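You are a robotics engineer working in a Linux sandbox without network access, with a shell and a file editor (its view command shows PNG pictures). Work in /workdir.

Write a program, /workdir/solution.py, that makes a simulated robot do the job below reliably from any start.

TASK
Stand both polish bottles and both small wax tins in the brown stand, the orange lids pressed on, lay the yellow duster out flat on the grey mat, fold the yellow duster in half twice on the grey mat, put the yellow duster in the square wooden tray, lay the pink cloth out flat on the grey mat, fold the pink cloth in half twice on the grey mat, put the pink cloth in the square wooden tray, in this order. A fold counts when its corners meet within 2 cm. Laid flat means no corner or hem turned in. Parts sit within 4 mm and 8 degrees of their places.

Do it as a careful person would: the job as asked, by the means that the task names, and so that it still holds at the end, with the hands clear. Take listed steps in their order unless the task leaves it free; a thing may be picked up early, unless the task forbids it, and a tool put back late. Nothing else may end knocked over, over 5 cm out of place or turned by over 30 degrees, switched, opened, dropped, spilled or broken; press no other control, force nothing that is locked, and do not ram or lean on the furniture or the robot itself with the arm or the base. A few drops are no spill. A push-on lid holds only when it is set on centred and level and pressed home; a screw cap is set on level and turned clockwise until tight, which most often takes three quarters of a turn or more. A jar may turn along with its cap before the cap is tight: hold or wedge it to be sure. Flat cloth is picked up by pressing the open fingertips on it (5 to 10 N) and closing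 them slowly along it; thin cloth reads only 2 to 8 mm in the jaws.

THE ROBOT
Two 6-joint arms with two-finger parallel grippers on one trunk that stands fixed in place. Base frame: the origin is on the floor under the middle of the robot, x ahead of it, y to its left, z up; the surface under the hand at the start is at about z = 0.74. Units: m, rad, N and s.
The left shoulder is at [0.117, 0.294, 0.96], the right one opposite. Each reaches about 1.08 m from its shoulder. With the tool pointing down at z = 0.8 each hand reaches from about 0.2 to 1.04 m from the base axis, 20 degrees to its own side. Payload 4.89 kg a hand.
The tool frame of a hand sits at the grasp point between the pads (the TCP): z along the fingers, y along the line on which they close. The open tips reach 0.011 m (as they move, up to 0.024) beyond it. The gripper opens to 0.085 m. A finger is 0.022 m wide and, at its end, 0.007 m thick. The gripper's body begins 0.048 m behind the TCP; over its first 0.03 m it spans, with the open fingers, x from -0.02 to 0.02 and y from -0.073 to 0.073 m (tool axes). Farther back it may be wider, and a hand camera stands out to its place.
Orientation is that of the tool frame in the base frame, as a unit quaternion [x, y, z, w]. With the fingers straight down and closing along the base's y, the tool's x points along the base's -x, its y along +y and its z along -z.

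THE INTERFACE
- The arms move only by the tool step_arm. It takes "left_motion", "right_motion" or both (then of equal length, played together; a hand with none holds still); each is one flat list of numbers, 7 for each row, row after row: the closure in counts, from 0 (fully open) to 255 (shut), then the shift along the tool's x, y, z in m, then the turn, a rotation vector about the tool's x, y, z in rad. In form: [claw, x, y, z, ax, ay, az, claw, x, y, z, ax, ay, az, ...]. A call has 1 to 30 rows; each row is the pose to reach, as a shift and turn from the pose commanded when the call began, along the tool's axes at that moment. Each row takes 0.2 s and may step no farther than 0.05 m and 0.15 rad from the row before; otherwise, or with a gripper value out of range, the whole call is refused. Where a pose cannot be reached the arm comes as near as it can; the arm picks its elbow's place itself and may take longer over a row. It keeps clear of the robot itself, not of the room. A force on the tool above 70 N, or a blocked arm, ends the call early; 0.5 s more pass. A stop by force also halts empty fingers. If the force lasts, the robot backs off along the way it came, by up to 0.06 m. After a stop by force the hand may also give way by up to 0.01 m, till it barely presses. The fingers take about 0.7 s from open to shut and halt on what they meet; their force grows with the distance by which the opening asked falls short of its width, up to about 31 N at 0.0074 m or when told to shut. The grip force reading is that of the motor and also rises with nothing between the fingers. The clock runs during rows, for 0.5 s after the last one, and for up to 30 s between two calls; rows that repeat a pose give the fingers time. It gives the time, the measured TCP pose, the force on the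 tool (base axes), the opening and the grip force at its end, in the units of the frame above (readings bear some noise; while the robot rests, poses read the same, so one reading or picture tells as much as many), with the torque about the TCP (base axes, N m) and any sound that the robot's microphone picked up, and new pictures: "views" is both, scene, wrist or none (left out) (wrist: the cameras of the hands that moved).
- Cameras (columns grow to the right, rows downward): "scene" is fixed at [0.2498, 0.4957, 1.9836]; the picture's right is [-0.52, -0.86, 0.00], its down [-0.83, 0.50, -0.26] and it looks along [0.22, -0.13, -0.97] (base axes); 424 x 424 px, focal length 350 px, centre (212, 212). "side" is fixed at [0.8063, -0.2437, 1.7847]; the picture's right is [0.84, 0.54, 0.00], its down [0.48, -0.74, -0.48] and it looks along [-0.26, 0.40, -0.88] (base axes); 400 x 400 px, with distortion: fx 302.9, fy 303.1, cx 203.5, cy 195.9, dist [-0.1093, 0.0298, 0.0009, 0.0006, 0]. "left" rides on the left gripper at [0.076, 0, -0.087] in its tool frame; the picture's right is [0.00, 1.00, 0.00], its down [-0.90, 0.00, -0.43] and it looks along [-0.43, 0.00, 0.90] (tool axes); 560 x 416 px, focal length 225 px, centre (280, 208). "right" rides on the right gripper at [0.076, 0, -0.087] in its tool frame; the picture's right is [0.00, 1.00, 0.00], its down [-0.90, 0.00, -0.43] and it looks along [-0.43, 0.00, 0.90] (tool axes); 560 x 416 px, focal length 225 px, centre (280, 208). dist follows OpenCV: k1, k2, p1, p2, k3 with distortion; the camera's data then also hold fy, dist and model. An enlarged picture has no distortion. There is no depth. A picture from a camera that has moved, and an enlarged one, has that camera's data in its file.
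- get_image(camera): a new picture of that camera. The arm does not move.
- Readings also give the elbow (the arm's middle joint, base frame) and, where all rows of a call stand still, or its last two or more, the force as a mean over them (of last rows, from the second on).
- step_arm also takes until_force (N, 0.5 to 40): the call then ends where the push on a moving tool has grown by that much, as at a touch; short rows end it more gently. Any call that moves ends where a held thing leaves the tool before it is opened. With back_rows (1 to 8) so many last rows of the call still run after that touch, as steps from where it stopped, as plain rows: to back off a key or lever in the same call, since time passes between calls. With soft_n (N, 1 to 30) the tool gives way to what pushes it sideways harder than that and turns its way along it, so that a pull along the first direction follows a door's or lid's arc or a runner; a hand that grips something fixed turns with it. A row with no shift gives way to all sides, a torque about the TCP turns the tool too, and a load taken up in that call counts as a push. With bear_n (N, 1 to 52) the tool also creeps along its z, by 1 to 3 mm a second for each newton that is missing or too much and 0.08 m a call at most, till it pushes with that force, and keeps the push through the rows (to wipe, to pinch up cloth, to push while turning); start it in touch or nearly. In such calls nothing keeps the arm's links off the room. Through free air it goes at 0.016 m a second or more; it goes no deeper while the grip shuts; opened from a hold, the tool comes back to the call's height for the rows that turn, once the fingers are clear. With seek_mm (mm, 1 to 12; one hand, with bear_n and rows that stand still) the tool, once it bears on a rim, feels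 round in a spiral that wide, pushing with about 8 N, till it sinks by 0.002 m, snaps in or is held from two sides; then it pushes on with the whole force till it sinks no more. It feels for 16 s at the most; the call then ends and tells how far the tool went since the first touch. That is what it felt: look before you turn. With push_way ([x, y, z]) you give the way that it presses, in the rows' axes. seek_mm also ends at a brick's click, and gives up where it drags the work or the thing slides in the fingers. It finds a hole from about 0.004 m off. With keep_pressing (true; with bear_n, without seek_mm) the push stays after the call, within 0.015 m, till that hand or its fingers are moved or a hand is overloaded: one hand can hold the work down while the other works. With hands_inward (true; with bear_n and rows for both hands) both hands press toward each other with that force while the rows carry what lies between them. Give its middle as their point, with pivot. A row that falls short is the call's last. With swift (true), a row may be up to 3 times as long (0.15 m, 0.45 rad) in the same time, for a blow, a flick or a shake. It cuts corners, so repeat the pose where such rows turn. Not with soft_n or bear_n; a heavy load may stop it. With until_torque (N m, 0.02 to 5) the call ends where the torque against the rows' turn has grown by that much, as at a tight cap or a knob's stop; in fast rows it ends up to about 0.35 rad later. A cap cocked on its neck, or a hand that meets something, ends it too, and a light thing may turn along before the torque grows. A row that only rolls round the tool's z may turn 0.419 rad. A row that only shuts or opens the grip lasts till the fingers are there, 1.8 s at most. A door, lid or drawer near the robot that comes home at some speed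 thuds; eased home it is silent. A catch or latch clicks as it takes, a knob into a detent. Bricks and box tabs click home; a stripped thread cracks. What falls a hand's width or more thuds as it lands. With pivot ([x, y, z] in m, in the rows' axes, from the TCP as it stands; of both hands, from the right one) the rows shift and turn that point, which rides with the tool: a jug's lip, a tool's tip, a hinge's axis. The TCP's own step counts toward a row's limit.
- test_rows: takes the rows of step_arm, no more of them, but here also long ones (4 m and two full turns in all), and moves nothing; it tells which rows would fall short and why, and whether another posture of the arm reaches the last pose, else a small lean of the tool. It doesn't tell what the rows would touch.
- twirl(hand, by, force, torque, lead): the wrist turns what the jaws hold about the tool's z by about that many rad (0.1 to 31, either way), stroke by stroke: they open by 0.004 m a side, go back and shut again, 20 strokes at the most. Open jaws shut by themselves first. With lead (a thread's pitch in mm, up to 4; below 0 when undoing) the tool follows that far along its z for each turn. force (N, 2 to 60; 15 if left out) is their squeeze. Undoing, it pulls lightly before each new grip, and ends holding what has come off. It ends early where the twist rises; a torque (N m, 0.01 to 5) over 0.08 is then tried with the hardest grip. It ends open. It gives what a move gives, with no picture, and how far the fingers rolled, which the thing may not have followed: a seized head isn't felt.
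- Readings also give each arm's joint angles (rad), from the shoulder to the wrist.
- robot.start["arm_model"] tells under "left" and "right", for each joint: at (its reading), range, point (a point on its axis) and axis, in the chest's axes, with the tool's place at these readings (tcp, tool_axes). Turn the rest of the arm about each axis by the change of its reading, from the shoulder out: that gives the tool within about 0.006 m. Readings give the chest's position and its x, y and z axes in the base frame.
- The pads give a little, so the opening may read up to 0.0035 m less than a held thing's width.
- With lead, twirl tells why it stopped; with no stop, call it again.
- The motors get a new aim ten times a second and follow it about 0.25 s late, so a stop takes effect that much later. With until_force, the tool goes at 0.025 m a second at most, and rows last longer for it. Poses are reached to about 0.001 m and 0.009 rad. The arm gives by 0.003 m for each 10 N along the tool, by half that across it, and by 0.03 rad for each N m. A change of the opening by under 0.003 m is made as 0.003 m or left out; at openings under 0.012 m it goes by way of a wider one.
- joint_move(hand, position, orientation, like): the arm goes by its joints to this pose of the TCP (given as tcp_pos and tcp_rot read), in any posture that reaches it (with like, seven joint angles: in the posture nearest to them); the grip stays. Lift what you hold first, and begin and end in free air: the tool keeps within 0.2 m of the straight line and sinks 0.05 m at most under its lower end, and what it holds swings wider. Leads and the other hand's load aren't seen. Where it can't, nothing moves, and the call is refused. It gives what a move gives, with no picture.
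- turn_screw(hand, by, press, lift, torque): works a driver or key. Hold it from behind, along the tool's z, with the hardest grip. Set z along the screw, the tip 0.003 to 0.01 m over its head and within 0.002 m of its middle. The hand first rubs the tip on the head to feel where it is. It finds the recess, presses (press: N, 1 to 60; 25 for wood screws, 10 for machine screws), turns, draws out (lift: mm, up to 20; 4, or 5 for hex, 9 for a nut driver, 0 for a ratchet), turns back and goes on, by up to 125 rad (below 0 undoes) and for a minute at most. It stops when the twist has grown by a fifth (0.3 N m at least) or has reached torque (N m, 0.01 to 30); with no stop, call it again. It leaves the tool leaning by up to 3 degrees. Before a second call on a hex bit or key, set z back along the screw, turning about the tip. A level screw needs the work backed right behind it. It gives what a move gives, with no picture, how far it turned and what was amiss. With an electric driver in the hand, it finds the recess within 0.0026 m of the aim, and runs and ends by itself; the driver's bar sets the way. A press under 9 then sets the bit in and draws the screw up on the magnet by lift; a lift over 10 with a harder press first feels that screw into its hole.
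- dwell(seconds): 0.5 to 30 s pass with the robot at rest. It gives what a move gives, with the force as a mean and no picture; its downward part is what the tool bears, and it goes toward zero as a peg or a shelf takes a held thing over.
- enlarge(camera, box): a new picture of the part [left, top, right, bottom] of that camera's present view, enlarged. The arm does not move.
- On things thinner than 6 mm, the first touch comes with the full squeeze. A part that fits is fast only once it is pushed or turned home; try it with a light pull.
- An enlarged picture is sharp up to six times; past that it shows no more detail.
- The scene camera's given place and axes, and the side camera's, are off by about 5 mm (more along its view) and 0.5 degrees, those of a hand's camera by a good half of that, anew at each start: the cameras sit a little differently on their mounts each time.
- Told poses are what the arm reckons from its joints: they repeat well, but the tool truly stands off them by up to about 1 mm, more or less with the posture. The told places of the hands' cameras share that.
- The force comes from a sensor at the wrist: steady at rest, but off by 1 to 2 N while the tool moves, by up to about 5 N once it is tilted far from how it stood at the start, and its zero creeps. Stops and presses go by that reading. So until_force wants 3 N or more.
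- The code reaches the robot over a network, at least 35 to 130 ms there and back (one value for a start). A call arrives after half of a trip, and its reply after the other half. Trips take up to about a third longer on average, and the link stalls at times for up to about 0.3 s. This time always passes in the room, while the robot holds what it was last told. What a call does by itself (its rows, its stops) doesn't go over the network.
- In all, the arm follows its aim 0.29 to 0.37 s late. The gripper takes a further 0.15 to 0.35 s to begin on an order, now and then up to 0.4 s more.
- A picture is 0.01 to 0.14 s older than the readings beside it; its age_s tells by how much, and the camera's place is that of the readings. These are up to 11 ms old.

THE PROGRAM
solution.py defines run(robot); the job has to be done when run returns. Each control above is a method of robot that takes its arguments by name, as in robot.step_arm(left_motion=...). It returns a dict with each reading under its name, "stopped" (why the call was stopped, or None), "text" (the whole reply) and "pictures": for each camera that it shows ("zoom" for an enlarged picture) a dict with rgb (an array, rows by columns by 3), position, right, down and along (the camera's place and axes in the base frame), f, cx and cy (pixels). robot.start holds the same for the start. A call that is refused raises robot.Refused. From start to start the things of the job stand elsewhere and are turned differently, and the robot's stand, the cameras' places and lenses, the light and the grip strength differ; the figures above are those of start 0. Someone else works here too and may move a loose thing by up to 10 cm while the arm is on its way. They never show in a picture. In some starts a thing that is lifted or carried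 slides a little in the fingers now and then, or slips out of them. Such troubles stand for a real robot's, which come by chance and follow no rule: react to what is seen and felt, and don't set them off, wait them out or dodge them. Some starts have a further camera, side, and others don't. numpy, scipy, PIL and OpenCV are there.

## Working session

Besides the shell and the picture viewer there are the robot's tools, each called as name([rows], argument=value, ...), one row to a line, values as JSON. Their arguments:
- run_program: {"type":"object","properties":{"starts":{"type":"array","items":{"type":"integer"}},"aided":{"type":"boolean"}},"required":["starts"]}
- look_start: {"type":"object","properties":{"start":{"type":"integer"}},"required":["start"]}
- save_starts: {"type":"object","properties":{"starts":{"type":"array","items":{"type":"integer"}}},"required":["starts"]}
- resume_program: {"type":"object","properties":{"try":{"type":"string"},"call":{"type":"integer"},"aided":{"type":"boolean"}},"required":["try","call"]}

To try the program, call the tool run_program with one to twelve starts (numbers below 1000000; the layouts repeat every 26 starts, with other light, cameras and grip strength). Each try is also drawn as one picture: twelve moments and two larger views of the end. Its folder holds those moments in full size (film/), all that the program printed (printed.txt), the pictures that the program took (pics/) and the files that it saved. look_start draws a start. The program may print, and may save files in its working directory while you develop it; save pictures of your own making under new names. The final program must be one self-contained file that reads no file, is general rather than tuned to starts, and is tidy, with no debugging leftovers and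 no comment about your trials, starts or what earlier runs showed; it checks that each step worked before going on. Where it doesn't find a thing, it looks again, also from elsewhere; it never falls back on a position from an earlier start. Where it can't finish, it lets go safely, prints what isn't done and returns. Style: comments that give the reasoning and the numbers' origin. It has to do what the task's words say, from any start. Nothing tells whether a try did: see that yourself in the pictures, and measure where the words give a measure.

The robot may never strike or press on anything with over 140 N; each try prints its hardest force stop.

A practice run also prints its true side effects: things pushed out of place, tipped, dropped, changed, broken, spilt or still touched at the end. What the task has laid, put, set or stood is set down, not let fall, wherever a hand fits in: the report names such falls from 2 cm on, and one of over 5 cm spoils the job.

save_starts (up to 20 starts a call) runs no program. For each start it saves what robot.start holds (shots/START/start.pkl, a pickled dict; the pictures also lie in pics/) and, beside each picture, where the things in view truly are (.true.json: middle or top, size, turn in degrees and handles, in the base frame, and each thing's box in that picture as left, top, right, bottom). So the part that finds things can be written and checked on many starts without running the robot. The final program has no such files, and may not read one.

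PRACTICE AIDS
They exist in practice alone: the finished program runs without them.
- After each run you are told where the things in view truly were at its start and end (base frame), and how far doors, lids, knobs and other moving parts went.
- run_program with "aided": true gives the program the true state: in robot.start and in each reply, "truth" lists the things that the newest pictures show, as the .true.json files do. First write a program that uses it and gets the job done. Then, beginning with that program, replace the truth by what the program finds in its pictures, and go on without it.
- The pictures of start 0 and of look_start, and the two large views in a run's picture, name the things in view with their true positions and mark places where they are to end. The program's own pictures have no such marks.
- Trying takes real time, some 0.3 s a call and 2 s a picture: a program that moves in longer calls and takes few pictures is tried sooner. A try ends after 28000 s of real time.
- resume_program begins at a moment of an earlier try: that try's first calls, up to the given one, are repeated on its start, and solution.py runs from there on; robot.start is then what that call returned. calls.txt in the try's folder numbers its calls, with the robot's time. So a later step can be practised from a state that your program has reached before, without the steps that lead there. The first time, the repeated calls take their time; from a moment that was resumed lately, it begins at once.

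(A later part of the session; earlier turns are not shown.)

```bash
cd /workdir && cat src/60_cloth.py src/90_run.py
```

```text
# ---------------------------------------------------------------------------------------------
# The tray
# ---------------------------------------------------------------------------------------------
TRAY_HALF = np.array([0.125, 0.1225])
TRAY_FLOOR, TRAY_RIM = TABLE_Z + 0.007, TABLE_Z + 0.035


class Tray:
    def __init__(self, rig):
        self.rig = rig
        self.middle, self.along = rig.mat + [0.18, -0.4], None      # where to look first
        self.level = TRAY_FLOOR     # on which the next cloth comes to lie

    def find(self):
        rig = self.rig
        for shift in ((0, 0), (0, 0), (-0.12, 0), (0, 0.15), (0, 0), (0, 0)):
            centre = self.middle + shift
            rig.travel({LEFT: rig.park(LEFT), RIGHT: rig.vantage(RIGHT, centre, 0.42, heading(RIGHT, centre))}, JAW, hold=2)
            if self.seen_in(rig.look_at(RIGHT, centre, 0.24, TRAY_RIM), centre) and dist(self.middle, centre) < 0.05:
                return
        raise Trouble('the tray was not found')

    def seen_in(self, view, near):
        """Takes the tray's place from its wooden rim in a view of the right hand, if it shows."""
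        red, blue, _ = view.chroma(self.rig.grey[RIGHT])
        grid = Grid(near, 0.26, 0.002)
        found = find_box(grid, grid.draw(view, (red > 0.04) * (blue < -0.17) * view.free(), TRAY_RIM), TRAY_HALF, 0.007)
        if found:
            self.middle, self.along = found
            self.rig.keep_clear_of('tray', self.middle, self.along, TRAY_HALF, TRAY_RIM)
        return bool(found)

    def holds(self, points, margin=0.0):
        """Whether all points lie within the tray's outer edge by the margin."""
        local = (np.asarray(points) - self.middle) @ np.array([self.along, across(self.along)]).T
        return bool(np.all(np.abs(local) < TRAY_HALF - margin))


# ---------------------------------------------------------------------------------------------
# One cloth, from its heap to the tray
# ---------------------------------------------------------------------------------------------
HEAP, FLAT, STRIP, PACKET = range(4)
STAGES = ('not laid flat', 'not folded', 'folded only once', 'not in the tray')
INSET_GRIP = 0.014      # a finger is 22 mm wide, so this far from a corner it is wholly on the hem
TUCK = 0.046            # jaws this wide raise a sharp pleat; 8 mm less may miss, 8 mm more make a loop
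class Spoiled(Exception): pass  # dev


def doubt(excess, scale):
    """1 while a measure keeps within its limit, falling off as it exceeds it."""
    return float(np.exp(-(max(excess, 0) / scale) ** 2))


def cleanness(scan, grip):
    """How likely the inner finger is to meet a single layer there, and the outer one bare ground."""
    def spots(runs):
        return np.array([grip.xy + s * grip.inward + t * across(grip.inward) for s in runs for t in (-0.009, 0, 0.009)])

    inner, outer = spots(np.linspace(-0.004, 0.024, 7)), spots((-0.024, -0.018))
    on_cloth = scan.grid.read(scan.mask, inner)
    if on_cloth.mean() < 0.6:
        return 0.0
    low = doubt(np.percentile(scan.grid.read(scan.height, inner)[on_cloth], 85) - 0.006, 0.008)
    return (0.15 + 0.85 * low) * (1 - 0.7 * scan.grid.read(scan.mask, outer).mean())


def rank_pairs(scan, hung_from):
    """Pairs of grips for two hands, as (worth, grip, grip, whether they span a whole hem).

    Hung from two neighbouring corners the cloth falls flat. Hung from any fair length of one
    hem it shows the opposite hem with both its corners. Two tips at random only spread it a little.
    A hem lies lower than a fold; also, folds run toward the place that the cloth last hung from.
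    """
    count = len(scan.outline)
    tips = {corner.index: corner for corner in scan.corners}
    spots = sorted(set(tips) | {i for i in range(0, count, 5) if all(abs(wrap(i - k, count)) > 7 for k in tips)})

    def grip_at(index, sense):
        """For a hem that runs on from here along the outline (sense 1) or against it."""
        if index not in tips:
            return edge_grip(scan.outline[index], scan.inward[index])
        arm = tips[index].arms[sense < 0]
        return edge_grip(tips[index].xy + INSET_GRIP / np.tan(min(tips[index].angle, np.pi / 2) / 2) * arm, sense * across(arm))

    grips = {(i, sense): grip_at(i, sense) for i in spots for sense in (1, -1)}
    clean = {key: cleanness(scan, grip) for key, grip in grips.items()}
    pairs = []
    for a, b in itertools.permutations(spots, 2):
        steps, span = (b - a) % count, dist(grips[a, 1].xy, grips[b, -1].xy)
        if not 0.09 < span < LONG or steps > count / 2:
            continue
        along = unit(scan.outline[b] - scan.outline[a])
        bow = (scan.stretch(a, steps) - scan.outline[a]) @ across(along)
        low = doubt(np.mean(scan.stretch(a, steps, scan.rim) > 0.0065) - 0.2, 0.3)
        ray = (scan.outline[a] + scan.outline[b]) / 2 - hung_from
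        if np.linalg.norm(ray) > 0.15 and unit(ray) @ across(along) < -0.55:
            low = max(low, 0.6)
        # An outward bulge hides a corner; an inward one may be just a pleat in the hem.
        one_hem = low * doubt(-bow.min() - 0.012, 0.018) * doubt(bow.max() - 0.015, 0.03)
        merits = [tips[i].merit if i in tips else 0 for i in (a, b)]
        both = merits[0] * merits[1]
        between = any(c.merit > 0.4 and 0 < (c.index - a) % count < steps for c in scan.corners)
        whole = both * max(one_hem, 0.0 if between else 0.55)
        part = (1 - both) * max(one_hem, 0.25 * (a in tips and b in tips)) * (span + 0.1 * sum(merits))
        single = clean[a, 1] * clean[b, -1]
        pairs.append((whole * single ** 0.5 + part * single ** 0.2, grips[a, 1], grips[b, -1], whole > 0.3))
    return pairs


class Cloth:
    def __init__(self, rig, hands, tray, fabric):
        self.rig, self.hands, self.tray, self.fabric = rig, hands, tray, fabric
        self.place = rig.mat + [-0.03, 0.42]    # where to look first: the bench left of the mat
        # The place for the flat cloth, well inside the mat, that is nearest to both arms.
        self.site = np.clip([0.55, 0.0], rig.mat - MAT_HALF + LONG / 2 + 0.04, rig.mat + MAT_HALF - LONG / 2 - 0.04)
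        self.hung_from = self.place
        self.hangs_by_one = 0       # in a row
        self.missed = []            # grips that have failed on the cloth as it lies now
        self.dragged, self.ironed = [], []      # the flaws treated since it was last laid down
        self.repairs, self.slid = 0, False      # since then
        self.hangs_in_vain = 0      # of a cloth that lay open already
        self.open_side = None       # of the folded cloth: the way from its middle to its free hems
        self.ridge_side = None      # the way from its middle to its last fold
        self.stage = HEAP
        self.count = 0; V['name'] = fabric.name; self.truth = None  # dev

    def run(self, rounds=60):
        """Each round looks at the cloth and takes it a stage on, or back to the start if it lies badly."""
        self.locate()
        for _ in range(rounds):
            if time.time() - _T0 > V['limit']: break  # dev
            try:
                scan = self.scan()
                in_tray = self.tray.holds(scan.middle)
                V['peek'] = scan.area > 0.8 * SHORT * LONG or self.stage > HEAP  # dev
                if self.stage >= STRIP and self.is_packet(scan) and (in_tray or self.on_mat(scan.outline)):
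                    if self.stage == PACKET and self.tray.holds(scan.outline):
                        return
                    self.stage = PACKET
                    self.stow(scan)
                elif self.stage >= FLAT and self.is_strip(scan):
                    self.stage = STRIP
                    self.fold_again(scan)
                elif self.is_flat(scan):
                    self.fold_once(scan)
                elif self.stage > HEAP and scan.area < 0.65 * SHORT * LONG:
                    self.stage = HEAP
                    self.unfold(scan)
                else:
                    self.stage = HEAP
                    self.flatten(scan)
            except Trouble as trouble:
                note('TROUBLE', trouble)  # dev
                self.hands.let_go(self.site)
        raise Trouble('the %s is %s' % (self.fabric.name, STAGES[self.stage]))

    # ----- seeing

    def locate(self):
        """Finds the cloth in a wide view, trying further places if it is not where it was left."""
        rig = self.rig
        bench = Grid(rig.mat + BENCH.mean(axis=0), (BENCH[1] - BENCH[0]) / 2 + [0.05, 0], 0.004)
        for centre in (self.place, rig.mat, rig.mat + [-0.1, 0.35], rig.mat + [0.1, 0.3], rig.mat + [0, -0.35]):
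            hand = self.watcher(centre)
            rig.travel({hand: rig.vantage(hand, centre, 0.55, heading(hand, centre))}, JAW, hold=1)
            view = rig.look(hand)
            colour = bench.draw(view, self.fabric.colour(*view.chroma(rig.grey[hand])) * view.free(), MAT_Z + 0.01)
            if (colour > 0.5).sum() * bench.cell ** 2 > 0.006:      # a tight heap covers twice that
                self.place = bench.points()[largest_patch(colour > 0.5)[0]].mean(axis=0)
                return
        raise Trouble('the %s was not found' % self.fabric.name)

    def watcher(self, xy):
        """The hand that looks at this place; the other one is sent out of the way."""
        hand, other = HANDS if xy[1] > self.rig.mat[1] - MAT_HALF[1] else HANDS[::-1]
        if dist(self.rig.pose(other)[:3], self.rig.park(other)[:3]) > 0.01:
            self.rig.travel({other: self.rig.park(other)}, JAW)
        return hand

    def frame(self, hand):
        """The middle and half the size of a box round the cloth, from where the hand stands."""
        view, grid = self.rig.look(hand), Grid(self.place, 0.36, 0.003)
        colour = grid.draw(view, self.fabric.colour(*view.chroma(self.rig.grey[hand])) * view.free(), MAT_Z + 0.005)
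        outline = grid.xy(largest_patch((colour > 0.5) & self.rig.on_bench(grid.points(), 0.05))[1])
        return (outline.max(axis=0) + outline.min(axis=0)) / 2, np.ptp(outline, axis=0) / 2 + 0.025

    def views(self, hand):
        """Four views, a quarter of their height apart, give the heights to about a millimetre."""
        rig, views, half = self.rig, [], None
        for _ in range(3):
            rig.travel({hand: rig.vantage(hand, self.place, 0.5, 0.0, (0, min(0, rig.corner[1] - 0.3 - self.place[1]) - 0.07))}, JAW, hold=2)
            centre, half = self.frame(hand)
            moved, self.place = dist(centre, self.place), centre
            if moved < 0.07:
                break
        height = np.clip(3.3 * half.max(), 0.36, 0.5)
        aside = min(0, rig.corner[1] - 0.3 - self.place[1])     # room for the arm by the wall
        for k, (dx, dy) in enumerate(0.14 * height * np.array([(0, -1), (-1, 0), (0, 1), (0.85, 0)])):
            goal = rig.vantage(hand, self.place, height, 0.0, (dx, dy + aside))
            if rig.clearance({hand: goal}) > 0.005:
                if k or dist(goal[:3], rig.pose(hand)[:3]) > 0.03:
                    rig.travel({hand: goal}, JAW, hold=2)
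                views.append(rig.look_at(hand, self.place, half + 0.01))
        if len(views) < 2:
            raise Trouble('no two views are to be had')
        return views, half

    def scan(self):
        for _ in range(3):
            with suppress(Trouble):
                hand = self.watcher(self.place)
                views, half = self.views(hand)
                floor = TRAY_FLOOR if self.tray.holds(self.place) else MAT_Z
                scan = Scan(views, self.rig.grey[hand], self.fabric, self.place, half + 0.025, floor)
                # Cut off by the frame, it has been moved between the views.
                if np.all(np.abs(scan.outline - self.place) < half - 0.004) and scan.area > 0.006:
                    self.place = scan.middle
                    self.record(scan, hand)  # dev
                    return scan
                note('  badscan', half, np.abs(scan.outline - self.place).max(axis=0), scan.area)  # dev
            self.locate()
        raise Trouble('the %s could not be made out' % self.fabric.name)

    def record(self, scan, hand):  # dev
        rig = self.rig  # dev
        self.truth = t = next((t for t in rig.truth or [] if t['name'] == self.fabric.name), None)  # dev
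        self.count += 1  # dev
        pickle.dump(dict(views=[v.picture for v in scan.views], mount=rig.mount[hand], grey=rig.grey[hand], centre=scan.grid.origin + np.array(scan.grid.size) / 2000, half=np.array(scan.grid.size) / 2000, truth=t, name=self.fabric.name, mat=rig.mat, hung=self.hung_from, stage=self.stage, open_side=self.open_side, ridge_side=self.ridge_side, floor=TRAY_FLOOR if self.tray.holds(self.place) else MAT_Z), open('scan_%s%02d.pkl' % (self.fabric.name[0], self.count), 'wb'))  # dev
        self.errors = None  # dev
        if t:  # dev
            c = np.array(t['own_corners']); d = np.linalg.norm(c[:, None] - c, axis=2)  # dev
            self.errors = (min(max(d[0, 1], d[2, 3]), max(d[1, 2], d[0, 3])), d.max())  # dev
        note('scan', self.fabric.name[0], self.count, rig.state['time'], round(time.time() - _T0), 'area %.4f' % scan.area, t and 'open %.2f e1 %.0f e2 %.0f' % (t['lies_open'], self.errors[0] * 1000, self.errors[1] * 1000), [round(c.merit, 2) for c in scan.corners], t and t['own_corners'])  # dev
        self.show(scan)  # dev

    def show(self, scan, plan=None):  # dev
        cv2.imwrite('scan_%s%02d.png' % (self.fabric.name[0], self.count), scan.picture(self.truth, [(g.xy, g.inward * max(g.gap, 0.01) / 2) for g in (plan.grips.values() if plan else ())]))  # dev

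    # ----- spreading

    def line(self, pull, length, drag, site=None):
        """Where to let the cloth hang so that it comes to lie on the site. The whole way stays
        over the mat, so that a cloth that slips out falls neither off the bench nor on the stand."""
        run = length + drag
        slack = np.maximum(MAT_HALF - [0.05, 0.04] - run / 2 * np.abs(pull), 0)
        middle = (self.site if site is None else site) - (drag + BLADE) / 2 * pull
        return np.clip(middle, self.rig.mat - slack, self.rig.mat + slack) - run / 2 * pull

    def hang(self, scan, plan):
        self.show(scan, plan)  # dev
        self.missed += [grip.xy for grip in plan.grips.values()]
        self.hands.pinch(plan)
        self.missed, self.dragged, self.ironed, self.repairs, self.slid = [], [], [], 0, False
        self.hands.go(plan.up, 0.035)
        if len(plan.grips) == 2 and plan.widening() > 0.01:
            self.hands.stretch(plan)
        self.hands.lay_down(plan)
        self.hung_from = np.mean([path[-1][:2] for path in plan.down.values()], axis=0)
        hung = np.mean([path[0][2] for path in plan.down.values()]) - plan.floor - 0.025
        self.place = self.hung_from - (hung / 2 - 0.015) * plan.pull

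    def fresh(self, grip):
        """A factor against grips that have just failed, with some chance in it."""
< truncated lines 266-316 >
...ns.append(((0.2 + corner.merit) * (0.3 + cleanness(scan, grip)) * (0.1 + far) ** 2 * self.fresh(grip), grip))
        tips = [grip for _, grip in sorted(options, key=lambda option: -option[0])]
        spot = scan.middle + 0.012 * self.hands.chance.normal(size=2)
        if tips and len(self.missed) < 2:
            spot = tips[0].xy + 0.03 * unit(scan.middle - tips[0].xy)
        from_above = [Grip(spot, way(k * np.pi / 4), 0.05, 9) for k in range(4)]
        # A tight heap only slides away from a finger at its edge.
        tight = scan.area < 0.25 * SHORT * LONG
        return from_above + tips if (len(self.missed) % 3 < 2) == tight else tips + from_above

    def spread_by_one(self, scan, grips):
        """One hand draws the cloth across the mat, best from right to left: that leaves its lowest
        corner lying bare where both hands can reach it."""
        for grip in grips:
            plan = self.hands.easiest(
                (handicap + 0.4 * (pull[1] < 0) + 1.5 * plan.leads(grip.inward) * (grip.gap < 0.05), plan)
                for hand in HANDS for pull in (way(np.pi / 2), way(-np.pi / 2))
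                for handicap, plan in self.hands.hangs({hand: grip}, 0.39, 0, self.line(pull, 0.39, 0.03), pull, 0.03, hem=True))
            if plan:
                note('ONE', list(plan.starts), plan.pull.round(), grip.gap, round(plan.turn, 1), plan.leads(grip.inward))  # dev
                self.hang(scan, plan)
                self.hangs_by_one += 1
                return
        raise Trouble('no grip on the %s is within reach' % self.fabric.name)

    # ----- making it quite flat

    def on_mat(self, points, margin=0.0):
        return bool(np.all(np.abs(points - self.rig.mat) < MAT_HALF - margin))

    def is_flat(self, scan):
        return scan.area > 0.95 * SHORT * LONG and not Sheet(scan).flaws(self.ironed)

    def flatten(self, scan):
        """A crease outlasts hanging, so a cloth that is open but for its rim is mended where it lies.
        From above, a part turned under looks much like one turned over: each gets both cures."""
        sheet = Sheet(scan)
        if all(flaw.among(self.ironed) for flaw in sheet.flaws(self.ironed)):
            sheet = Sheet(scan, self.ironed)
        flaws = sheet.flaws(self.ironed)
        note('  flaws', round(sheet.beyond, 3), [(round(f.depth, 3), round(np.degrees(bearing(-f.inward)))) for f in flaws])  # dev
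        if scan.area > 0.76 * SHORT * LONG and sheet.beyond < 0.015 and flaws and flaws[0].depth < 0.085:
            self.repairs += 1
            if self.repairs < 8 and (self.draw_out(scan, flaws) or self.iron(sheet, flaws)):
                return
            self.hangs_in_vain += 1
        self.spread(scan)

    def slide(self, scan, shift):
        """Slides the cloth by shift, with the fingers just behind its leading edge. False if out of reach."""
        ahead = (scan.outline - scan.middle) @ unit(shift)
        off_line = np.abs((scan.outline - scan.middle) @ across(unit(shift)))
        spot = scan.middle + (ahead[off_line < 0.02].max() - 0.05) * unit(shift)
        plan = self.hands.easiest(option for k in range(4)
                                  for option in self.hands.slides(Grip(spot, way(k * np.pi / 4), 0.03, 4), shift))
        if plan:
            self.show(scan, plan)  # dev
            self.hands.drag(plan)
            self.place, self.hung_from = self.place + shift, self.hung_from + shift
        return bool(plan)

    def draw_out(self, scan, flaws):
        """Slides the cloth away from its flaws: what is turned under stays behind and unrolls,
        at half the pace of the cloth."""
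        open_flaws = [flaw for flaw in flaws if not flaw.among(self.dragged)]
        best = (0.008, None)
        for angle, run in itertools.product(np.arange(16) * np.pi / 8, (0.05, 0.07, 0.09, 0.12)):
            shift = run * way(angle)
            gain = sum(np.clip(shift @ flaw.inward / 2 - 0.008, 0, flaw.depth + 0.008) * (way(angle) @ flaw.inward)
                       for flaw in open_flaws)
            gain -= 0.3 * sum(np.clip(-shift @ flaw.inward / 2, 0, flaw.depth) for flaw in flaws)
            gain -= 0.04 * dist(scan.middle + shift, self.site) + 0.006 * (not self.on_mat(scan.outline + shift, 0.005))
            if gain > best[0] and self.on_mat(scan.outline[(scan.inward @ shift) < -0.3 * run] + shift, -0.012):
                best = (gain, shift)
        if best[1] is None:
            return False
        note('DRAG', best[1].round(3), round(best[0], 3))  # dev
        self.dragged += [flaw for flaw in open_flaws if best[1] @ flaw.inward > 0.03]
        return self.slide(scan, best[1])

    def iron(self, sheet, flaws):
        """Lays back each flap from above; the pinning finger comes down 24 mm inside its free edge."""
        done = []
        for flaw in [flaw for flaw in flaws if not flaw.among(self.ironed)][:5]:
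            pin, gap = flaw.depth + np.clip(flaw.depth, 0.018, 0.04) + 0.024, 0.013
            grip = Grip(sheet.clip(flaw.xy + (pin - gap / 2) * flaw.inward, 0.016), flaw.inward, gap, 5, tilt=0.08)
            plan = self.hands.easiest(self.hands.slides(grip, -(min(pin, JAW - 0.002) - gap) / 2 * flaw.inward))
            if plan:
                note('IRON', round(flaw.depth, 3), round(np.degrees(bearing(-flaw.inward))), list(plan.starts))  # dev
                self.marks = getattr(self, 'marks', []) + list(plan.grips.values())  # dev
                self.hands.iron(plan)
                done.append(flaw)
        self.show(sheet.scan, Plan(dict(enumerate(getattr(self, 'marks', []))), 0, 0, 0, 0)); self.marks = []  # dev
        self.ironed += done
        return bool(done)

    def bring_near(self, scan):
        """Slides the cloth to the site, well on the mat and within reach of both hands."""
        note('NUDGE', (self.site - scan.middle).round(3))  # dev
        if dist(scan.middle, self.site) < 0.015 or not self.slide(scan, self.site - scan.middle):
            self.spread(scan)

    # ----- folding

    def side(self, scan, outward):
        """The index of the side that faces this way."""
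        return int(np.argmin([hem.inward @ outward for hem in scan.hems]))

    def is_strip(self, scan):
        if self.errors: return 0.038 < scan.area < 0.053 and self.errors[0] < 0.023 and self.errors[1] > 0.25 and self.on_mat(scan.outline)  # dev
        return 0.038 < scan.area < 0.053 and self.on_mat(scan.outline)

    def is_packet(self, scan):
        if self.errors: return 0.017 < scan.area < 0.028 and self.errors[1] < 0.03  # dev
        return 0.017 < scan.area < 0.028

    def fold_once(self, scan):
        """Both hands pinch up the middle line, so that the halves hang level, and lay them down.

        The half that leads comes to lie below. A corner of it that curls up would be turned under.
        """
        drags = (0.11, 0.08)
        coin = self.hands.chance.choice([0, 0.5], 2)  # dev

        def options():
            for k, hem in enumerate(scan.hems):
                sides = scan.hems[k - 1], scan.hems[(k + 1) % 4]
                grips = [Grip(side.at(side.length / 2) + INSET_GRIP * side.inward, side.along, TUCK, pleat=True) for side in sides]
                curl = max(scan.peak(end, 0.03) for end in hem.ends)
                curl += coin[k % 2] / 25  # dev
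                length = (sides[0].length + sides[1].length) / 4 - 0.018
                for handicap, plan in self.hangs_by_two(grips, length, dist(grips[0].xy, grips[1].xy), drags):
                    if plan.leads(-hem.inward):
                        yield handicap + 25 * curl, plan

        plan = self.on_mat(scan.outline, 0.004) and self.hands.easiest(options())
        if not plan or (dist(scan.middle, self.site) > 0.06 and max(np.hypot(*q[4:]) for q in plan.starts.values()) > 0.25):
            return self.bring_near(scan)
        self.stage = FLAT
        note('FOLD1', round(dist(plan.down[LEFT][0][:2], plan.down[LEFT][-1][:2]), 3), 'span', round(dist(plan.grips[LEFT].xy, plan.grips[RIGHT].xy), 3), plan.pull.round(2), round(plan.turn, 2), [q[4:].round(2) for q in plan.starts.values()])  # dev
        if self.truth: self.bottom = list(np.argsort(np.array(self.truth['own_corners'])[:, :2] @ way(bearing(plan.pull) - plan.turn))[2:])  # dev
        self.hang(scan, plan)
        self.open_side = -plan.pull

    def fold_again(self, scan):
        """One hand pinches up the middle of the first fold, the only place that holds both layers.

        The halves of the strip fall together, and are laid down near the right arm.
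        """
        closed = scan.hems[self.side(scan, -self.open_side)]
        inset, gap, length, drag = 0.016, TUCK, 0.16, 0.11
        inset = float(self.hands.chance.choice([0.014, 0.02]))  # dev
        gap = float(self.hands.chance.choice([0.036, 0.046, 0.046]))  # dev
        grip = Grip(closed.at(closed.length / 2) + inset * closed.inward, closed.along, gap, pleat=gap > 0.04)
        site = np.clip([0.55, -0.05], self.rig.mat - MAT_HALF + 0.13, self.rig.mat + MAT_HALF - 0.13)

        def options():
            for hand, pull in itertools.product(HANDS, way(np.arange(4) * np.pi / 2).T):
                aside = way(bearing(closed.inward) + wrap(bearing(pull) - bearing(closed.along), np.pi))
                line = self.line(pull, length, drag, site - 0.04 * aside)
                for handicap, plan in self.hands.hangs({hand: grip}, length, 0, line, pull, drag):
                    # The right hand has to reach the second fold, which ends up under this hand.
                    reach = dist(plan.down[hand][-1][:2] + 0.06 * aside, SHOULDER[RIGHT][:2])
                    if abs(plan.turn) <= np.pi / 2:
                        yield handicap + 5 * max(0, reach - 0.87), plan

        plan = self.hands.easiest(options())
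        if not plan:
            raise Trouble('no second fold is within reach')
        note('FOLD2', inset, gap, drag, plan.pull.round(2), round(plan.turn, 2), list(plan.starts), [q[4:].round(2) for q in plan.starts.values()])  # dev
        self.hang(scan, plan)
        # Hanging from one end of the second fold, the cloth droops by 20 degrees or so.
        aside = way(bearing(closed.inward) + plan.turn)
        self.ridge_side, self.open_side = unit(plan.pull + 0.4 * aside), unit(0.4 * aside - plan.pull)
        self.place = self.hung_from - 0.08 * plan.pull + 0.04 * aside

    def stow(self, scan):
        """The right hand takes the second fold by its middle, which holds all four layers and
        lets them hang square, and lays the cloth in the tray."""
        rig, tray = self.rig, self.tray
        tray.find()
        ridge = scan.hems[self.side(scan, self.ridge_side)]
        grip = Grip(ridge.at(ridge.length / 2) + 0.013 * ridge.inward, ridge.inward, 0.042)
        length = ((scan.outline - ridge.middle) @ ridge.inward).max() - 0.015
        # The hems come down 15 mm inside one wall, and the open fingers end 8 mm short of the other.
        start, end = -0.100, 0.080
        rig.boxes.pop('tray')
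        try:
            plan = self.hands.easiest(
                option for pull in way(bearing(tray.along) + np.arange(4) * np.pi / 2).T
                for option in self.hands.hangs({RIGHT: grip}, length, 0, tray.middle + start * pull, pull,
                                               end - start - length, tray.level, np.array([tray.middle[0], grip.xy[1]])))
            if not plan:
                raise Trouble('the way to the tray is out of reach')
            note('STOW', plan.pull.round(2), round(plan.turn, 2), 'flip' if way(bearing(grip.inward) + plan.turn) @ plan.pull > 0 else 'plain', round(length, 3), plan.starts[RIGHT][4:].round(2), within_reach(RIGHT, plan.down[RIGHT], TIPS)[[0, -1], 4:].round(2).tolist())  # dev
            self.show(scan, plan)  # dev
            self.hands.pinch(plan)
            self.hands.go(plan.up, 0.03)
            # Someone may have moved the tray meanwhile.
            before = tray.middle
            view = rig.look(RIGHT)
            pickle.dump((view.picture, rig.mount[RIGHT], rig.grey[RIGHT], tray.middle, tray.along, [t for t in rig.truth or [] if 'tray' in t['name']]), open('over_%s%02d.pkl' % (self.fabric.name[0], self.count), 'wb'))  # dev
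            if tray.seen_in(view, before) and dist(tray.middle, before) > 0.02:
                note('TRAYMOVED', tray.middle - before)  # dev
                plan.down[RIGHT] = shifted(plan.down[RIGHT], tray.middle - before)
                self.hands.go({RIGHT: shifted(self.hands.tips(RIGHT), tray.middle - before)})
            self.hands.lay_down(plan)
        finally:
            rig.keep_clear_of('tray', tray.middle, tray.along, TRAY_HALF, TRAY_RIM)
        self.ridge_side, self.open_side = plan.pull, -plan.pull
        self.place = self.hung_from = tray.middle

    def unfold(self, scan):
        """Takes the cloth by its free hems, where a pinch catches one layer alone."""
        free = scan.hems[self.side(scan, self.open_side)]
        grips = [edge_grip(free.at(run), free.inward, BLADE + 0.004) for run in (0.02, free.length - 0.02)]
        note('UNFOLD', round(free.length, 3))  # dev
        if self.tray.holds(scan.middle): raise Spoiled  # dev
        plan = free.length > 0.25 and self.hands.easiest(
            (handicap + 1.5 * plan.leads(free.inward), plan)
            for handicap, plan in self.hangs_by_two(grips, LONG - BLADE, dist(grips[0].xy, grips[1].xy), (0.10, 0.05), True))
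        if plan:
            self.hang(scan, plan)
        else:
            self.spread_by_one(scan, sorted(grips, key=lambda grip: scan.peak(grip.xy, 0.02)) + self.single_grips(scan))


def run(robot):
    rig = Rig(robot)
    hands = Hands(rig)
    V.update(limit=V.get('limit', 4500))  # dev
    hands.chance = np.random.default_rng(int(robot.start['pictures']['scene']['position'][0] * 1e5))  # dev
    try:
        rig.survey()
        pickle.dump((rig.mount, rig.grey, rig.mat), open('rig.pkl', 'wb'))  # dev
        tray = Tray(rig)
        tray.find()
        parts = Parts(rig, tray)
        try:
            parts.run()
        except Trouble as trouble:
            print('Not done:', trouble)
            note('PARTSFAILED', trouble)  # dev
        note('parts done', rig.state['time'], time.time() - _T0)  # dev
        along = way(np.pi / 2) if parts.along is None else parts.along
        rig.keep_clear_of('stand', parts.stand, along, STAND_HALF, SEAT[LID] + LID.height)
        rig.keep_clear_of('bottles', parts.stand - 0.07 * along, along, (0.05, 0.02), SEAT[BOTTLE] + BOTTLE.height)
        for fabric in (YELLOW, PINK):
            note('CLOTH', fabric.name)  # dev
            with suppress(Spoiled):  # dev
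                Cloth(rig, hands, tray, fabric).run()
                note('DONE')  # dev
            tray.level = TRAY_FLOOR + 0.014
    except Trouble as trouble:
        print('Not done:', trouble)
        note('FAILED', trouble)  # dev
    note('end', rig.state['time'], time.time() - _T0)  # dev
```

```bash
cd /workdir && sed -n 262,320p src/60_cloth.py; cat src/30_rig.py
```

```text
        self.place = self.hung_from - (hung / 2 - 0.015) * plan.pull

    def fresh(self, grip):
        """A factor against grips that have just failed, with some chance in it."""
        return 0.35 ** sum(dist(grip.xy, xy) < 0.018 for xy in self.missed) * np.exp(0.1 * self.hands.chance.normal())

    def hangs_by_two(self, grips, length, width, drags, hem=False, tip=0.0):
        """The longer the drag, the surer is the lowest hem to unroll; drags come longest first."""
        for order, k, drag in itertools.product((grips, grips[::-1]), range(4), drags):
            pull = way(k * np.pi / 2)
            for handicap, plan in self.hands.hangs(dict(zip(HANDS, order)), length, width, self.line(pull, length, drag),
                                                   pull, drag, hem=hem, tip=tip):
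                yield handicap + 8 * (drags[0] - drag), plan

    def spread(self, scan):
        """Hangs the cloth from the most promising pair of places, or else from one, and lays it down."""
        on_mat = np.all(np.abs(scan.middle - self.rig.mat) < MAT_HALF)
        pairs = [(worth * self.fresh(a) * self.fresh(b), a, b, whole)
                 for worth, a, b, whole in (rank_pairs(scan, self.hung_from) if on_mat else ())]
        tried = []
        for worth, a, b, whole in sorted(pairs, key=lambda pair: -pair[0]):
            if worth < 0.11 / (1 + self.hangs_by_one) or len(tried) > 7:
                break
            if any(dist(a.xy, c.xy) + dist(b.xy, d.xy) < 0.03 for c, d in tried):
                continue
            tried.append((a, b))
            span = dist(a.xy, b.xy)
            taut = whole and span > SHORT - 2 * INSET_GRIP - 0.012
            width = span if taut else min(span + (0.2 if whole else 0.08), LONG - 2 * INSET_GRIP)
            # Laid down with its other face up, the cloth has the held hem turned over. That is
            # worth it only now and then, to bring a stubborn fold from below to the top.
            lead = (a.inward + b.inward) * (1 if self.hangs_in_vain % 3 == 2 else -1)
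            plan = self.hands.easiest(
                (handicap + 1.5 * (not plan.leads(lead)), plan)
                for handicap, plan in self.hangs_by_two((a, b), LONG - BLADE if whole else 0.33, width, (0.10, 0.05), True))
            if plan:
                note('PAIR', round(worth, 2), whole, round(span, 2), plan.pull.round(), 'flip' if plan.leads(a.inward + b.inward) else 'plain', round(dist(plan.down[LEFT][0][:2], plan.down[LEFT][-1][:2]), 2))  # dev
                self.hang(scan, plan)
                self.hangs_by_one = 0
                return
        if tried and dist(scan.middle, self.site) > 0.05 and not self.slid:
            self.slid = True
            note('NUDGE', (self.site - scan.middle).round(3))  # dev
            if self.slide(scan, self.site - scan.middle):
                return
        self.spread_by_one(scan, self.single_grips(scan))

    def single_grips(self, scan):
        """Tips of the outline, best first: hung from a corner the cloth shows the opposite one.
        The tip farthest from where it last hung is a corner. Pinches from above come last."""
        options = []
        for corner in scan.corners:
            grip = edge_grip(corner.xy, unit(corner.arms[0] + corner.arms[1]), BLADE + 0.006)
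            far = dist(corner.xy, self.hung_from)
            options.append(((0.2 + corner.merit) * (0.3 + cleanness(scan, grip)) * (0.1 + far) ** 2 * self.fresh(grip), grip))
        tips = [grip for _, grip in sorted(options, key=lambda option: -option[0])]
        spot = scan.middle + 0.012 * self.hands.chance.normal(size=2)
        if tips and len(self.missed) < 2:
            spot = tips[0].xy + 0.03 * unit(scan.middle - tips[0].xy)

# ---------------------------------------------------------------------------------------------
# The robot: moves, looks and what it has learnt about its cameras and the bench
# ---------------------------------------------------------------------------------------------
TRAVEL_Z = 0.93     # the fingertips clear the bottles in the stand (0.84) by 6 cm


class Rig:
    def __init__(self, robot):
        self.robot = robot
        self.state = robot.start
        self.opening = {hand: JAW for hand in HANDS}
        self.mount = {hand: np.zeros(6) for hand in HANDS}
        self.grey = {}      # the mat's colour as each hand's camera sees it
        self.pressed = False
        self.snaps = 0
        self.mat = None
        self.corner = np.array([np.inf, np.inf])    # where the two walls meet
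        self.boxes = {}     # things to keep clear of, each as its lowest and its highest corner

    # ----- readings

    def axes(self, hand):
        return Rotation.from_quat(self.state[hand + '_tcp_rot']).as_matrix()

    def pose(self, hand):
        place = np.array(self.state[hand + '_tcp_pos'])
        return posed(place, self.axes(hand), heading(hand, place) + SIDE[hand] * self.state[hand + '_joint angles'][6])

    def gap(self, hand):
        return self.state[hand + '_finger_gap']

    def force(self, hand):
        return np.array(self.state.get(hand + '_mean force', self.state[hand + '_wrist_force']))

    def on_bench(self, xy, margin=0.0):
        return np.all((BENCH[0] - margin < xy - self.mat) & (xy - self.mat < BENCH[1] + margin), axis=-1)

    # ----- moving

    def clearance(self, paths, resting=None):
        """The least room to walls, bench and other arm along dense paths; below 0 if out of reach.
        A hand with no path stays where it is, or at its resting pose if one is given."""
        poses = {**(resting or {hand: self.pose(hand) for hand in HANDS}), **paths}
        arms = {hand: Posture(hand, poses[hand]) for hand in HANDS}
        if not all(arms[hand].in_reach().all() for hand in paths):
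            return -1.0
        return min([arms[LEFT].gap_to(arms[RIGHT]).min()]
                   + [arms[hand].room(self.corner, self.boxes.values()).min() for hand in paths])

    def move(self, paths, gap=None, step=0.045, hold=0, despite_loss=False, **options):
        """Takes each hand through its waypoints and returns why it stopped, if asked to stop.

        A waypoint is a pose, or a pose with the opening as a seventh number. gap is an opening to
        go to on the way to the first waypoint, hold a number of rows to stand still at the end.
        With despite_loss the move goes on to its end even if a held thing leaves the fingers.
        """
        full = {}
        for hand, path in paths.items():
            full[hand] = [np.r_[self.pose(hand), self.opening[hand]]]
            for q in np.atleast_2d(path) if np.ndim(path[0]) == 0 else path:
                opening = q[6] if len(q) > 6 else full[hand][-1][6] if gap is None else gap
                full[hand].append(np.r_[q[:6], opening])
            full[hand] += full[hand][-1:] * hold
        rows = blend(full, step)
        while len(next(iter(rows.values()))):
            ends = {hand: rows[hand][:30][-1] for hand in rows}
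            shift = max(dist(self.pose(hand)[:3], ends[hand][:3]) for hand in rows)
            motions = {hand + '_motion': self._rows(hand, rows[hand][:30]) for hand in rows}
            try:
                self.state = self.robot.step_arm(**motions, **options)
            except self.robot.Refused as refusal:
                raise Trouble(str(refusal)) from refusal
            ex = [l for l in self.state['text'].split('\n') if not l.startswith(('time', 'left_', 'right_', 'chest', 'left joints', 'right joints', 'pictures')) and 'changed by as much' not in l]  # dev
            if ex: note('  !!', self.state['time'], ex)  # dev
            self.opening.update({hand: ends[hand][6] for hand in rows})
            self.snaps += any('snap' in line for line in self.state['text'].split('\n') if 'heard' in line)
            stopped = self.state['stopped']
            if stopped and 'as much as was asked' in stopped:
                return stopped
            lost = stopped and despite_loss and re.search(r'row (\d+).*left the tool', stopped)
            if stopped and not lost:
                raise Trouble(stopped)
            # A press leaves the hand's aim up to 2 cm under its place, so the next lift ends low.
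            limit = 0.03 if self.pressed else 0.012
            self.pressed = 'bear_n' in options or (self.pressed and shift < 0.01)
            if not (self.pressed or lost) and any(dist(self.pose(hand)[:3], ends[hand][:3]) > limit for hand in rows):
                raise Trouble('a hand fell short of its pose')
            done = int(lost[1]) - 1 if lost else 30
            rows = blend({hand: [np.r_[self.pose(hand), self.opening[hand]], *rows[hand][done:]] for hand in rows}, 0.049)
        return None

    def _rows(self, hand, poses):
        """Poses as step_arm rows: shifts and turns from the present pose, in the tool's axes."""
        axes = self.axes(hand)
        shift = (poses[:, :3] - self.state[hand + '_tcp_pos']) @ axes
        turn = Rotation.from_matrix(axes.T @ frames(poses)).as_rotvec()
        closure = np.clip(255 * (1 - poses[:, 6] / JAW), 0, 255)
        return np.column_stack([closure, shift, turn]).ravel().tolist()

    def set_gap(self, hands, gap, **options):
        return self.move({hand: self.pose(hand) for hand in hands}, gap, **options)

    def withdraw(self, hands, by):
        """Takes empty hands straight up. Leaving a pressed thing can be told as its loss, which is no matter."""
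        self.move({hand: within_reach(hand, [raised(self.pose(hand), z) for z in (by / 2, by)]) for hand in hands},
                  despite_loss=True)

    def keep_clear_of(self, name, middle, along, half, top):
        """Notes a box on the bench, with 15 mm to spare for the open fingers."""
        extent = np.abs(along) * half[0] + np.abs(across(along)) * half[1] + 0.015
        self.boxes[name] = (np.r_[middle - extent, 0], np.r_[middle + extent, top + 0.015])

    @staticmethod
    def route(starts, goals, floor):
        """Dense paths to the goals that rise to floor first and come down from it last."""
        paths = {}
        for hand, goal in goals.items():
            here = starts[hand]
            far = dist(here[:2], goal[:2]) > 0.02 or abs(here[3] - goal[3]) > 0.2
            low = floor if far else 0
            paths[hand] = [here, at_height(here, max(here[2], low)), at_height(goal, max(goal[2], low)), goal]
        dense = blend(paths)
        moving = np.any([np.abs(np.diff(np.vstack([paths[hand][0], dense[hand]]), axis=0)).max(axis=1) > 1e-6
                         for hand in goals], axis=0)
        moving[-1] = True
        return {hand: within_reach(hand, dense[hand][moving]) for hand in goals}

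    def travel(self, goals, gap=None, floor=TRAVEL_Z, hold=0):
        """Free moves to the goals: together if there is room, else in turn, higher up or by way of the parks."""
        def orders(aims):
            singly = [{hand: aims[hand]} for hand in aims]
            return [[aims], singly, singly[::-1]][:2 * len(aims) - 1]

        self.get_clear()
        best = (-0.015, None)       # the balls stand out from the true arm by more than that
        detours = [[]] + orders({hand: self.park(hand) for hand in HANDS})
        if len(goals) == 2:
            # The hands turn while they are still well apart.
            apart = 0.13 * unit(goals[LEFT][:2] - goals[RIGHT][:2])
            wide = {hand: within_reach(hand, shifted(raised(goals[hand], 0.05), SIDE[hand] * apart)) for hand in HANDS}
            detours += [detour + order for detour in detours[:2] for order in orders(wide)]
        for detour, height, order in itertools.product(detours, (floor, 1.02), orders(goals)):
            here, legs, room = {hand: self.pose(hand) for hand in HANDS}, [], np.inf
            for aims in detour + order:
                legs.append(self.route(here, aims, height))
                room = min(room, self.clearance(legs[-1], here))
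                here.update({hand: path[-1] for hand, path in legs[-1].items()})
            best = max(best, (room, legs), key=lambda option: option[0])
            if room > 0.005:
                break
        if best[1] is None:
            raise Trouble('there is no clear way for the hands')
        if best[0] < 0.005 or len(best[1]) > 1: note('  travel', round(best[0], 3), len(best[1]))  # dev
        for paths in best[1]:
            self.move(paths, gap, 0.049, hold)

    def get_clear(self):
        """Steps out of a tight spot, from which no free move would pass the test."""
        for _ in range(4):
            here = {hand: self.pose(hand) for hand in HANDS}
            if not -1 < self.clearance(here) < 0.003:
                return
            steps = [{**here, hand: within_reach(hand, shifted(raised(here[hand], 0.02), 0.03 * way(k * np.pi / 4)))}
                     for hand in HANDS for k in range(8)]
            note('  getclear', self.clearance(here))  # dev
            self.move(max(steps, key=self.clearance))

    def park(self, hand):
        """A pose high up at the hand's own side of the mat, out of the other's way."""
        xy = np.array([0.5, 0.42 * SIDE[hand]]) if self.mat is None else np.array(
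            [min(self.mat[0] - 0.05, 0.62), self.mat[1] + (0.36 if hand == LEFT else -0.45)])
        return within_reach(hand, pose(xy, 1.05, heading(hand, xy)))

    # ----- looking

    def look(self, hand, box=None):
        """A picture from a hand's camera, enlarged to the pixel box if one is given."""
        if box is None:
            reply = self.robot.get_image(camera=hand)
        else:
            reply = self.robot.enlarge(camera=hand, box=[int(round(n)) for n in box])
        self.truth = reply.get('truth')  # dev
        return View(reply['pictures'][hand if box is None else 'zoom'], self.mount[hand])

    def look_at(self, hand, centre, half, z=MAT_Z):
        """An enlarged picture of the box round centre, from where the hand stands."""
        axes = self.axes(hand)
        camera = axes @ CAMERA_AXES.T
        local = np.array([[*(centre + half * np.array(signs)), z] for signs in itertools.product((-1, 1), repeat=2)])
        local = (local - self.state[hand + '_tcp_pos'] - axes @ CAMERA_AT) @ camera
        if hand not in self.robot.start.setdefault('pictures', {}): self.robot.start['pictures'][hand] = self.look(hand).picture  # dev
        told = self.robot.start['pictures'][hand]
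        pixels = told['f'] * local[:, :2] / np.maximum(local[:, 2:], 0.02) + [told['cx'], told['cy']]
        size = np.array(told['rgb'].shape[1::-1])
        low = np.clip(pixels.min(axis=0), 0, size - 60)
        return self.look(hand, [*low, *np.clip(pixels.max(axis=0), low + 60, size)])

    def vantage(self, hand, centre, height, yaw=0.0, offset=(0, 0)):
        """The pose that puts the camera this high over centre, which it sees above the fingers.
        Near a wall the hand keeps off and looks on from the side."""
        q = pose(centre, MAT_Z + height - 0.087, yaw)
        for _ in range(4):
            axes = frames(q)[0]
            sight = axes @ CLEAR_SIGHT
            camera = np.r_[centre + np.asarray(offset), MAT_Z] + sight * height / sight[2]
            goal = np.r_[camera - axes @ CAMERA_AT, q[3:]]
            reached = within_reach(hand, goal)
            q = np.r_[goal[:4], (goal[4:] + reached[4:]) / 2]
        for _ in range(4):
            arm = Posture(hand, reached)
            room = (self.corner - arm.centres[0, :, :2] - arm.RADII[:, None]).min(axis=0)
            reached[:2] -= np.clip(0.02 - room, 0, 0.1)
        return within_reach(hand, reached)

    # ----- getting to know the place

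    def survey(self):
        """Finds the mat, calibrates both hand cameras on it and takes its grey as their white."""
        start = self.robot.start['pictures']
        views = [View(start[name], self.mount.get(name)) for name in ('scene', *HANDS) if name in start]
        self.mat = find_mat(views)
        for hand in HANDS:
            if self.mat is None:
                self.travel({hand: raised(self.pose(hand), 0.12)}, JAW, hold=1)
                views.append(self.look(hand))
                self.mat = find_mat(views)
        if self.mat is None:
            raise Trouble('the mat was not found')
        self.corner = self.mat + WALLS
        for hand in HANDS:
            self.travel({h: self.park(h) for h in HANDS if h != hand})
            views = self.calibrate(hand)
            if hand == LEFT:
                self.travel({LEFT: self.vantage(LEFT, self.mat - [0.05, 0], 0.5)}, hold=1)
                closer = find_mat([self.look(LEFT)] + views)
                if closer is not None and dist(closer, self.mat) < 0.04:
                    self.mat, self.corner = closer, closer + WALLS

    def calibrate(self, hand):
        # The part of the mat nearest to the arm, but not so near that the arm is cramped.
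        spot = np.clip(SHOULDER[hand][:2] + [0.5, 0], self.mat - MAT_HALF + 0.13, self.mat + MAT_HALF - 0.13)
        psi = heading(hand, spot)
        # Turns reveal the camera's offset, shifts its roll and height, two heights its tilt.
        stations = [(0.30, -1.2, (0, 0)), (0.20, -0.5, (0, 0.03)), (0.20, 0.5, (0, -0.03)),
                    (0.30, 1.2, (0, 0)), (0.32, 0, (-0.05, 0.07)), (0.32, 0, (-0.05, -0.07))]
        pictures = []
        for _ in range(2):
            for height, turn, offset in stations:
                goal = self.vantage(hand, spot, height, psi + turn, offset)
                if self.clearance({hand: goal}) > 0.01:
                    self.travel({hand: goal}, JAW, floor=0.85, hold=2)
                    pictures.append(self.look(hand).picture)
            fit = fit_mount(pictures, self.mat)
            if fit is not None and fit[1] < 0.0006:
                self.mount[hand] = fit[0]
                break
            spot = spot + 0.05 * unit(self.mat - spot)
        pickle.dump((pictures, self.mat), open('cal_%s.pkl' % hand, 'wb'))  # dev
        views = [View(p, self.mount[hand]) for p in pictures]
        patch = Grid(spot, 0.06, 0.004)
        self.grey[hand] = np.median([patch.draw(v, v.rgb, MAT_Z) for v in views], axis=(0, 1, 2))
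        return views
```

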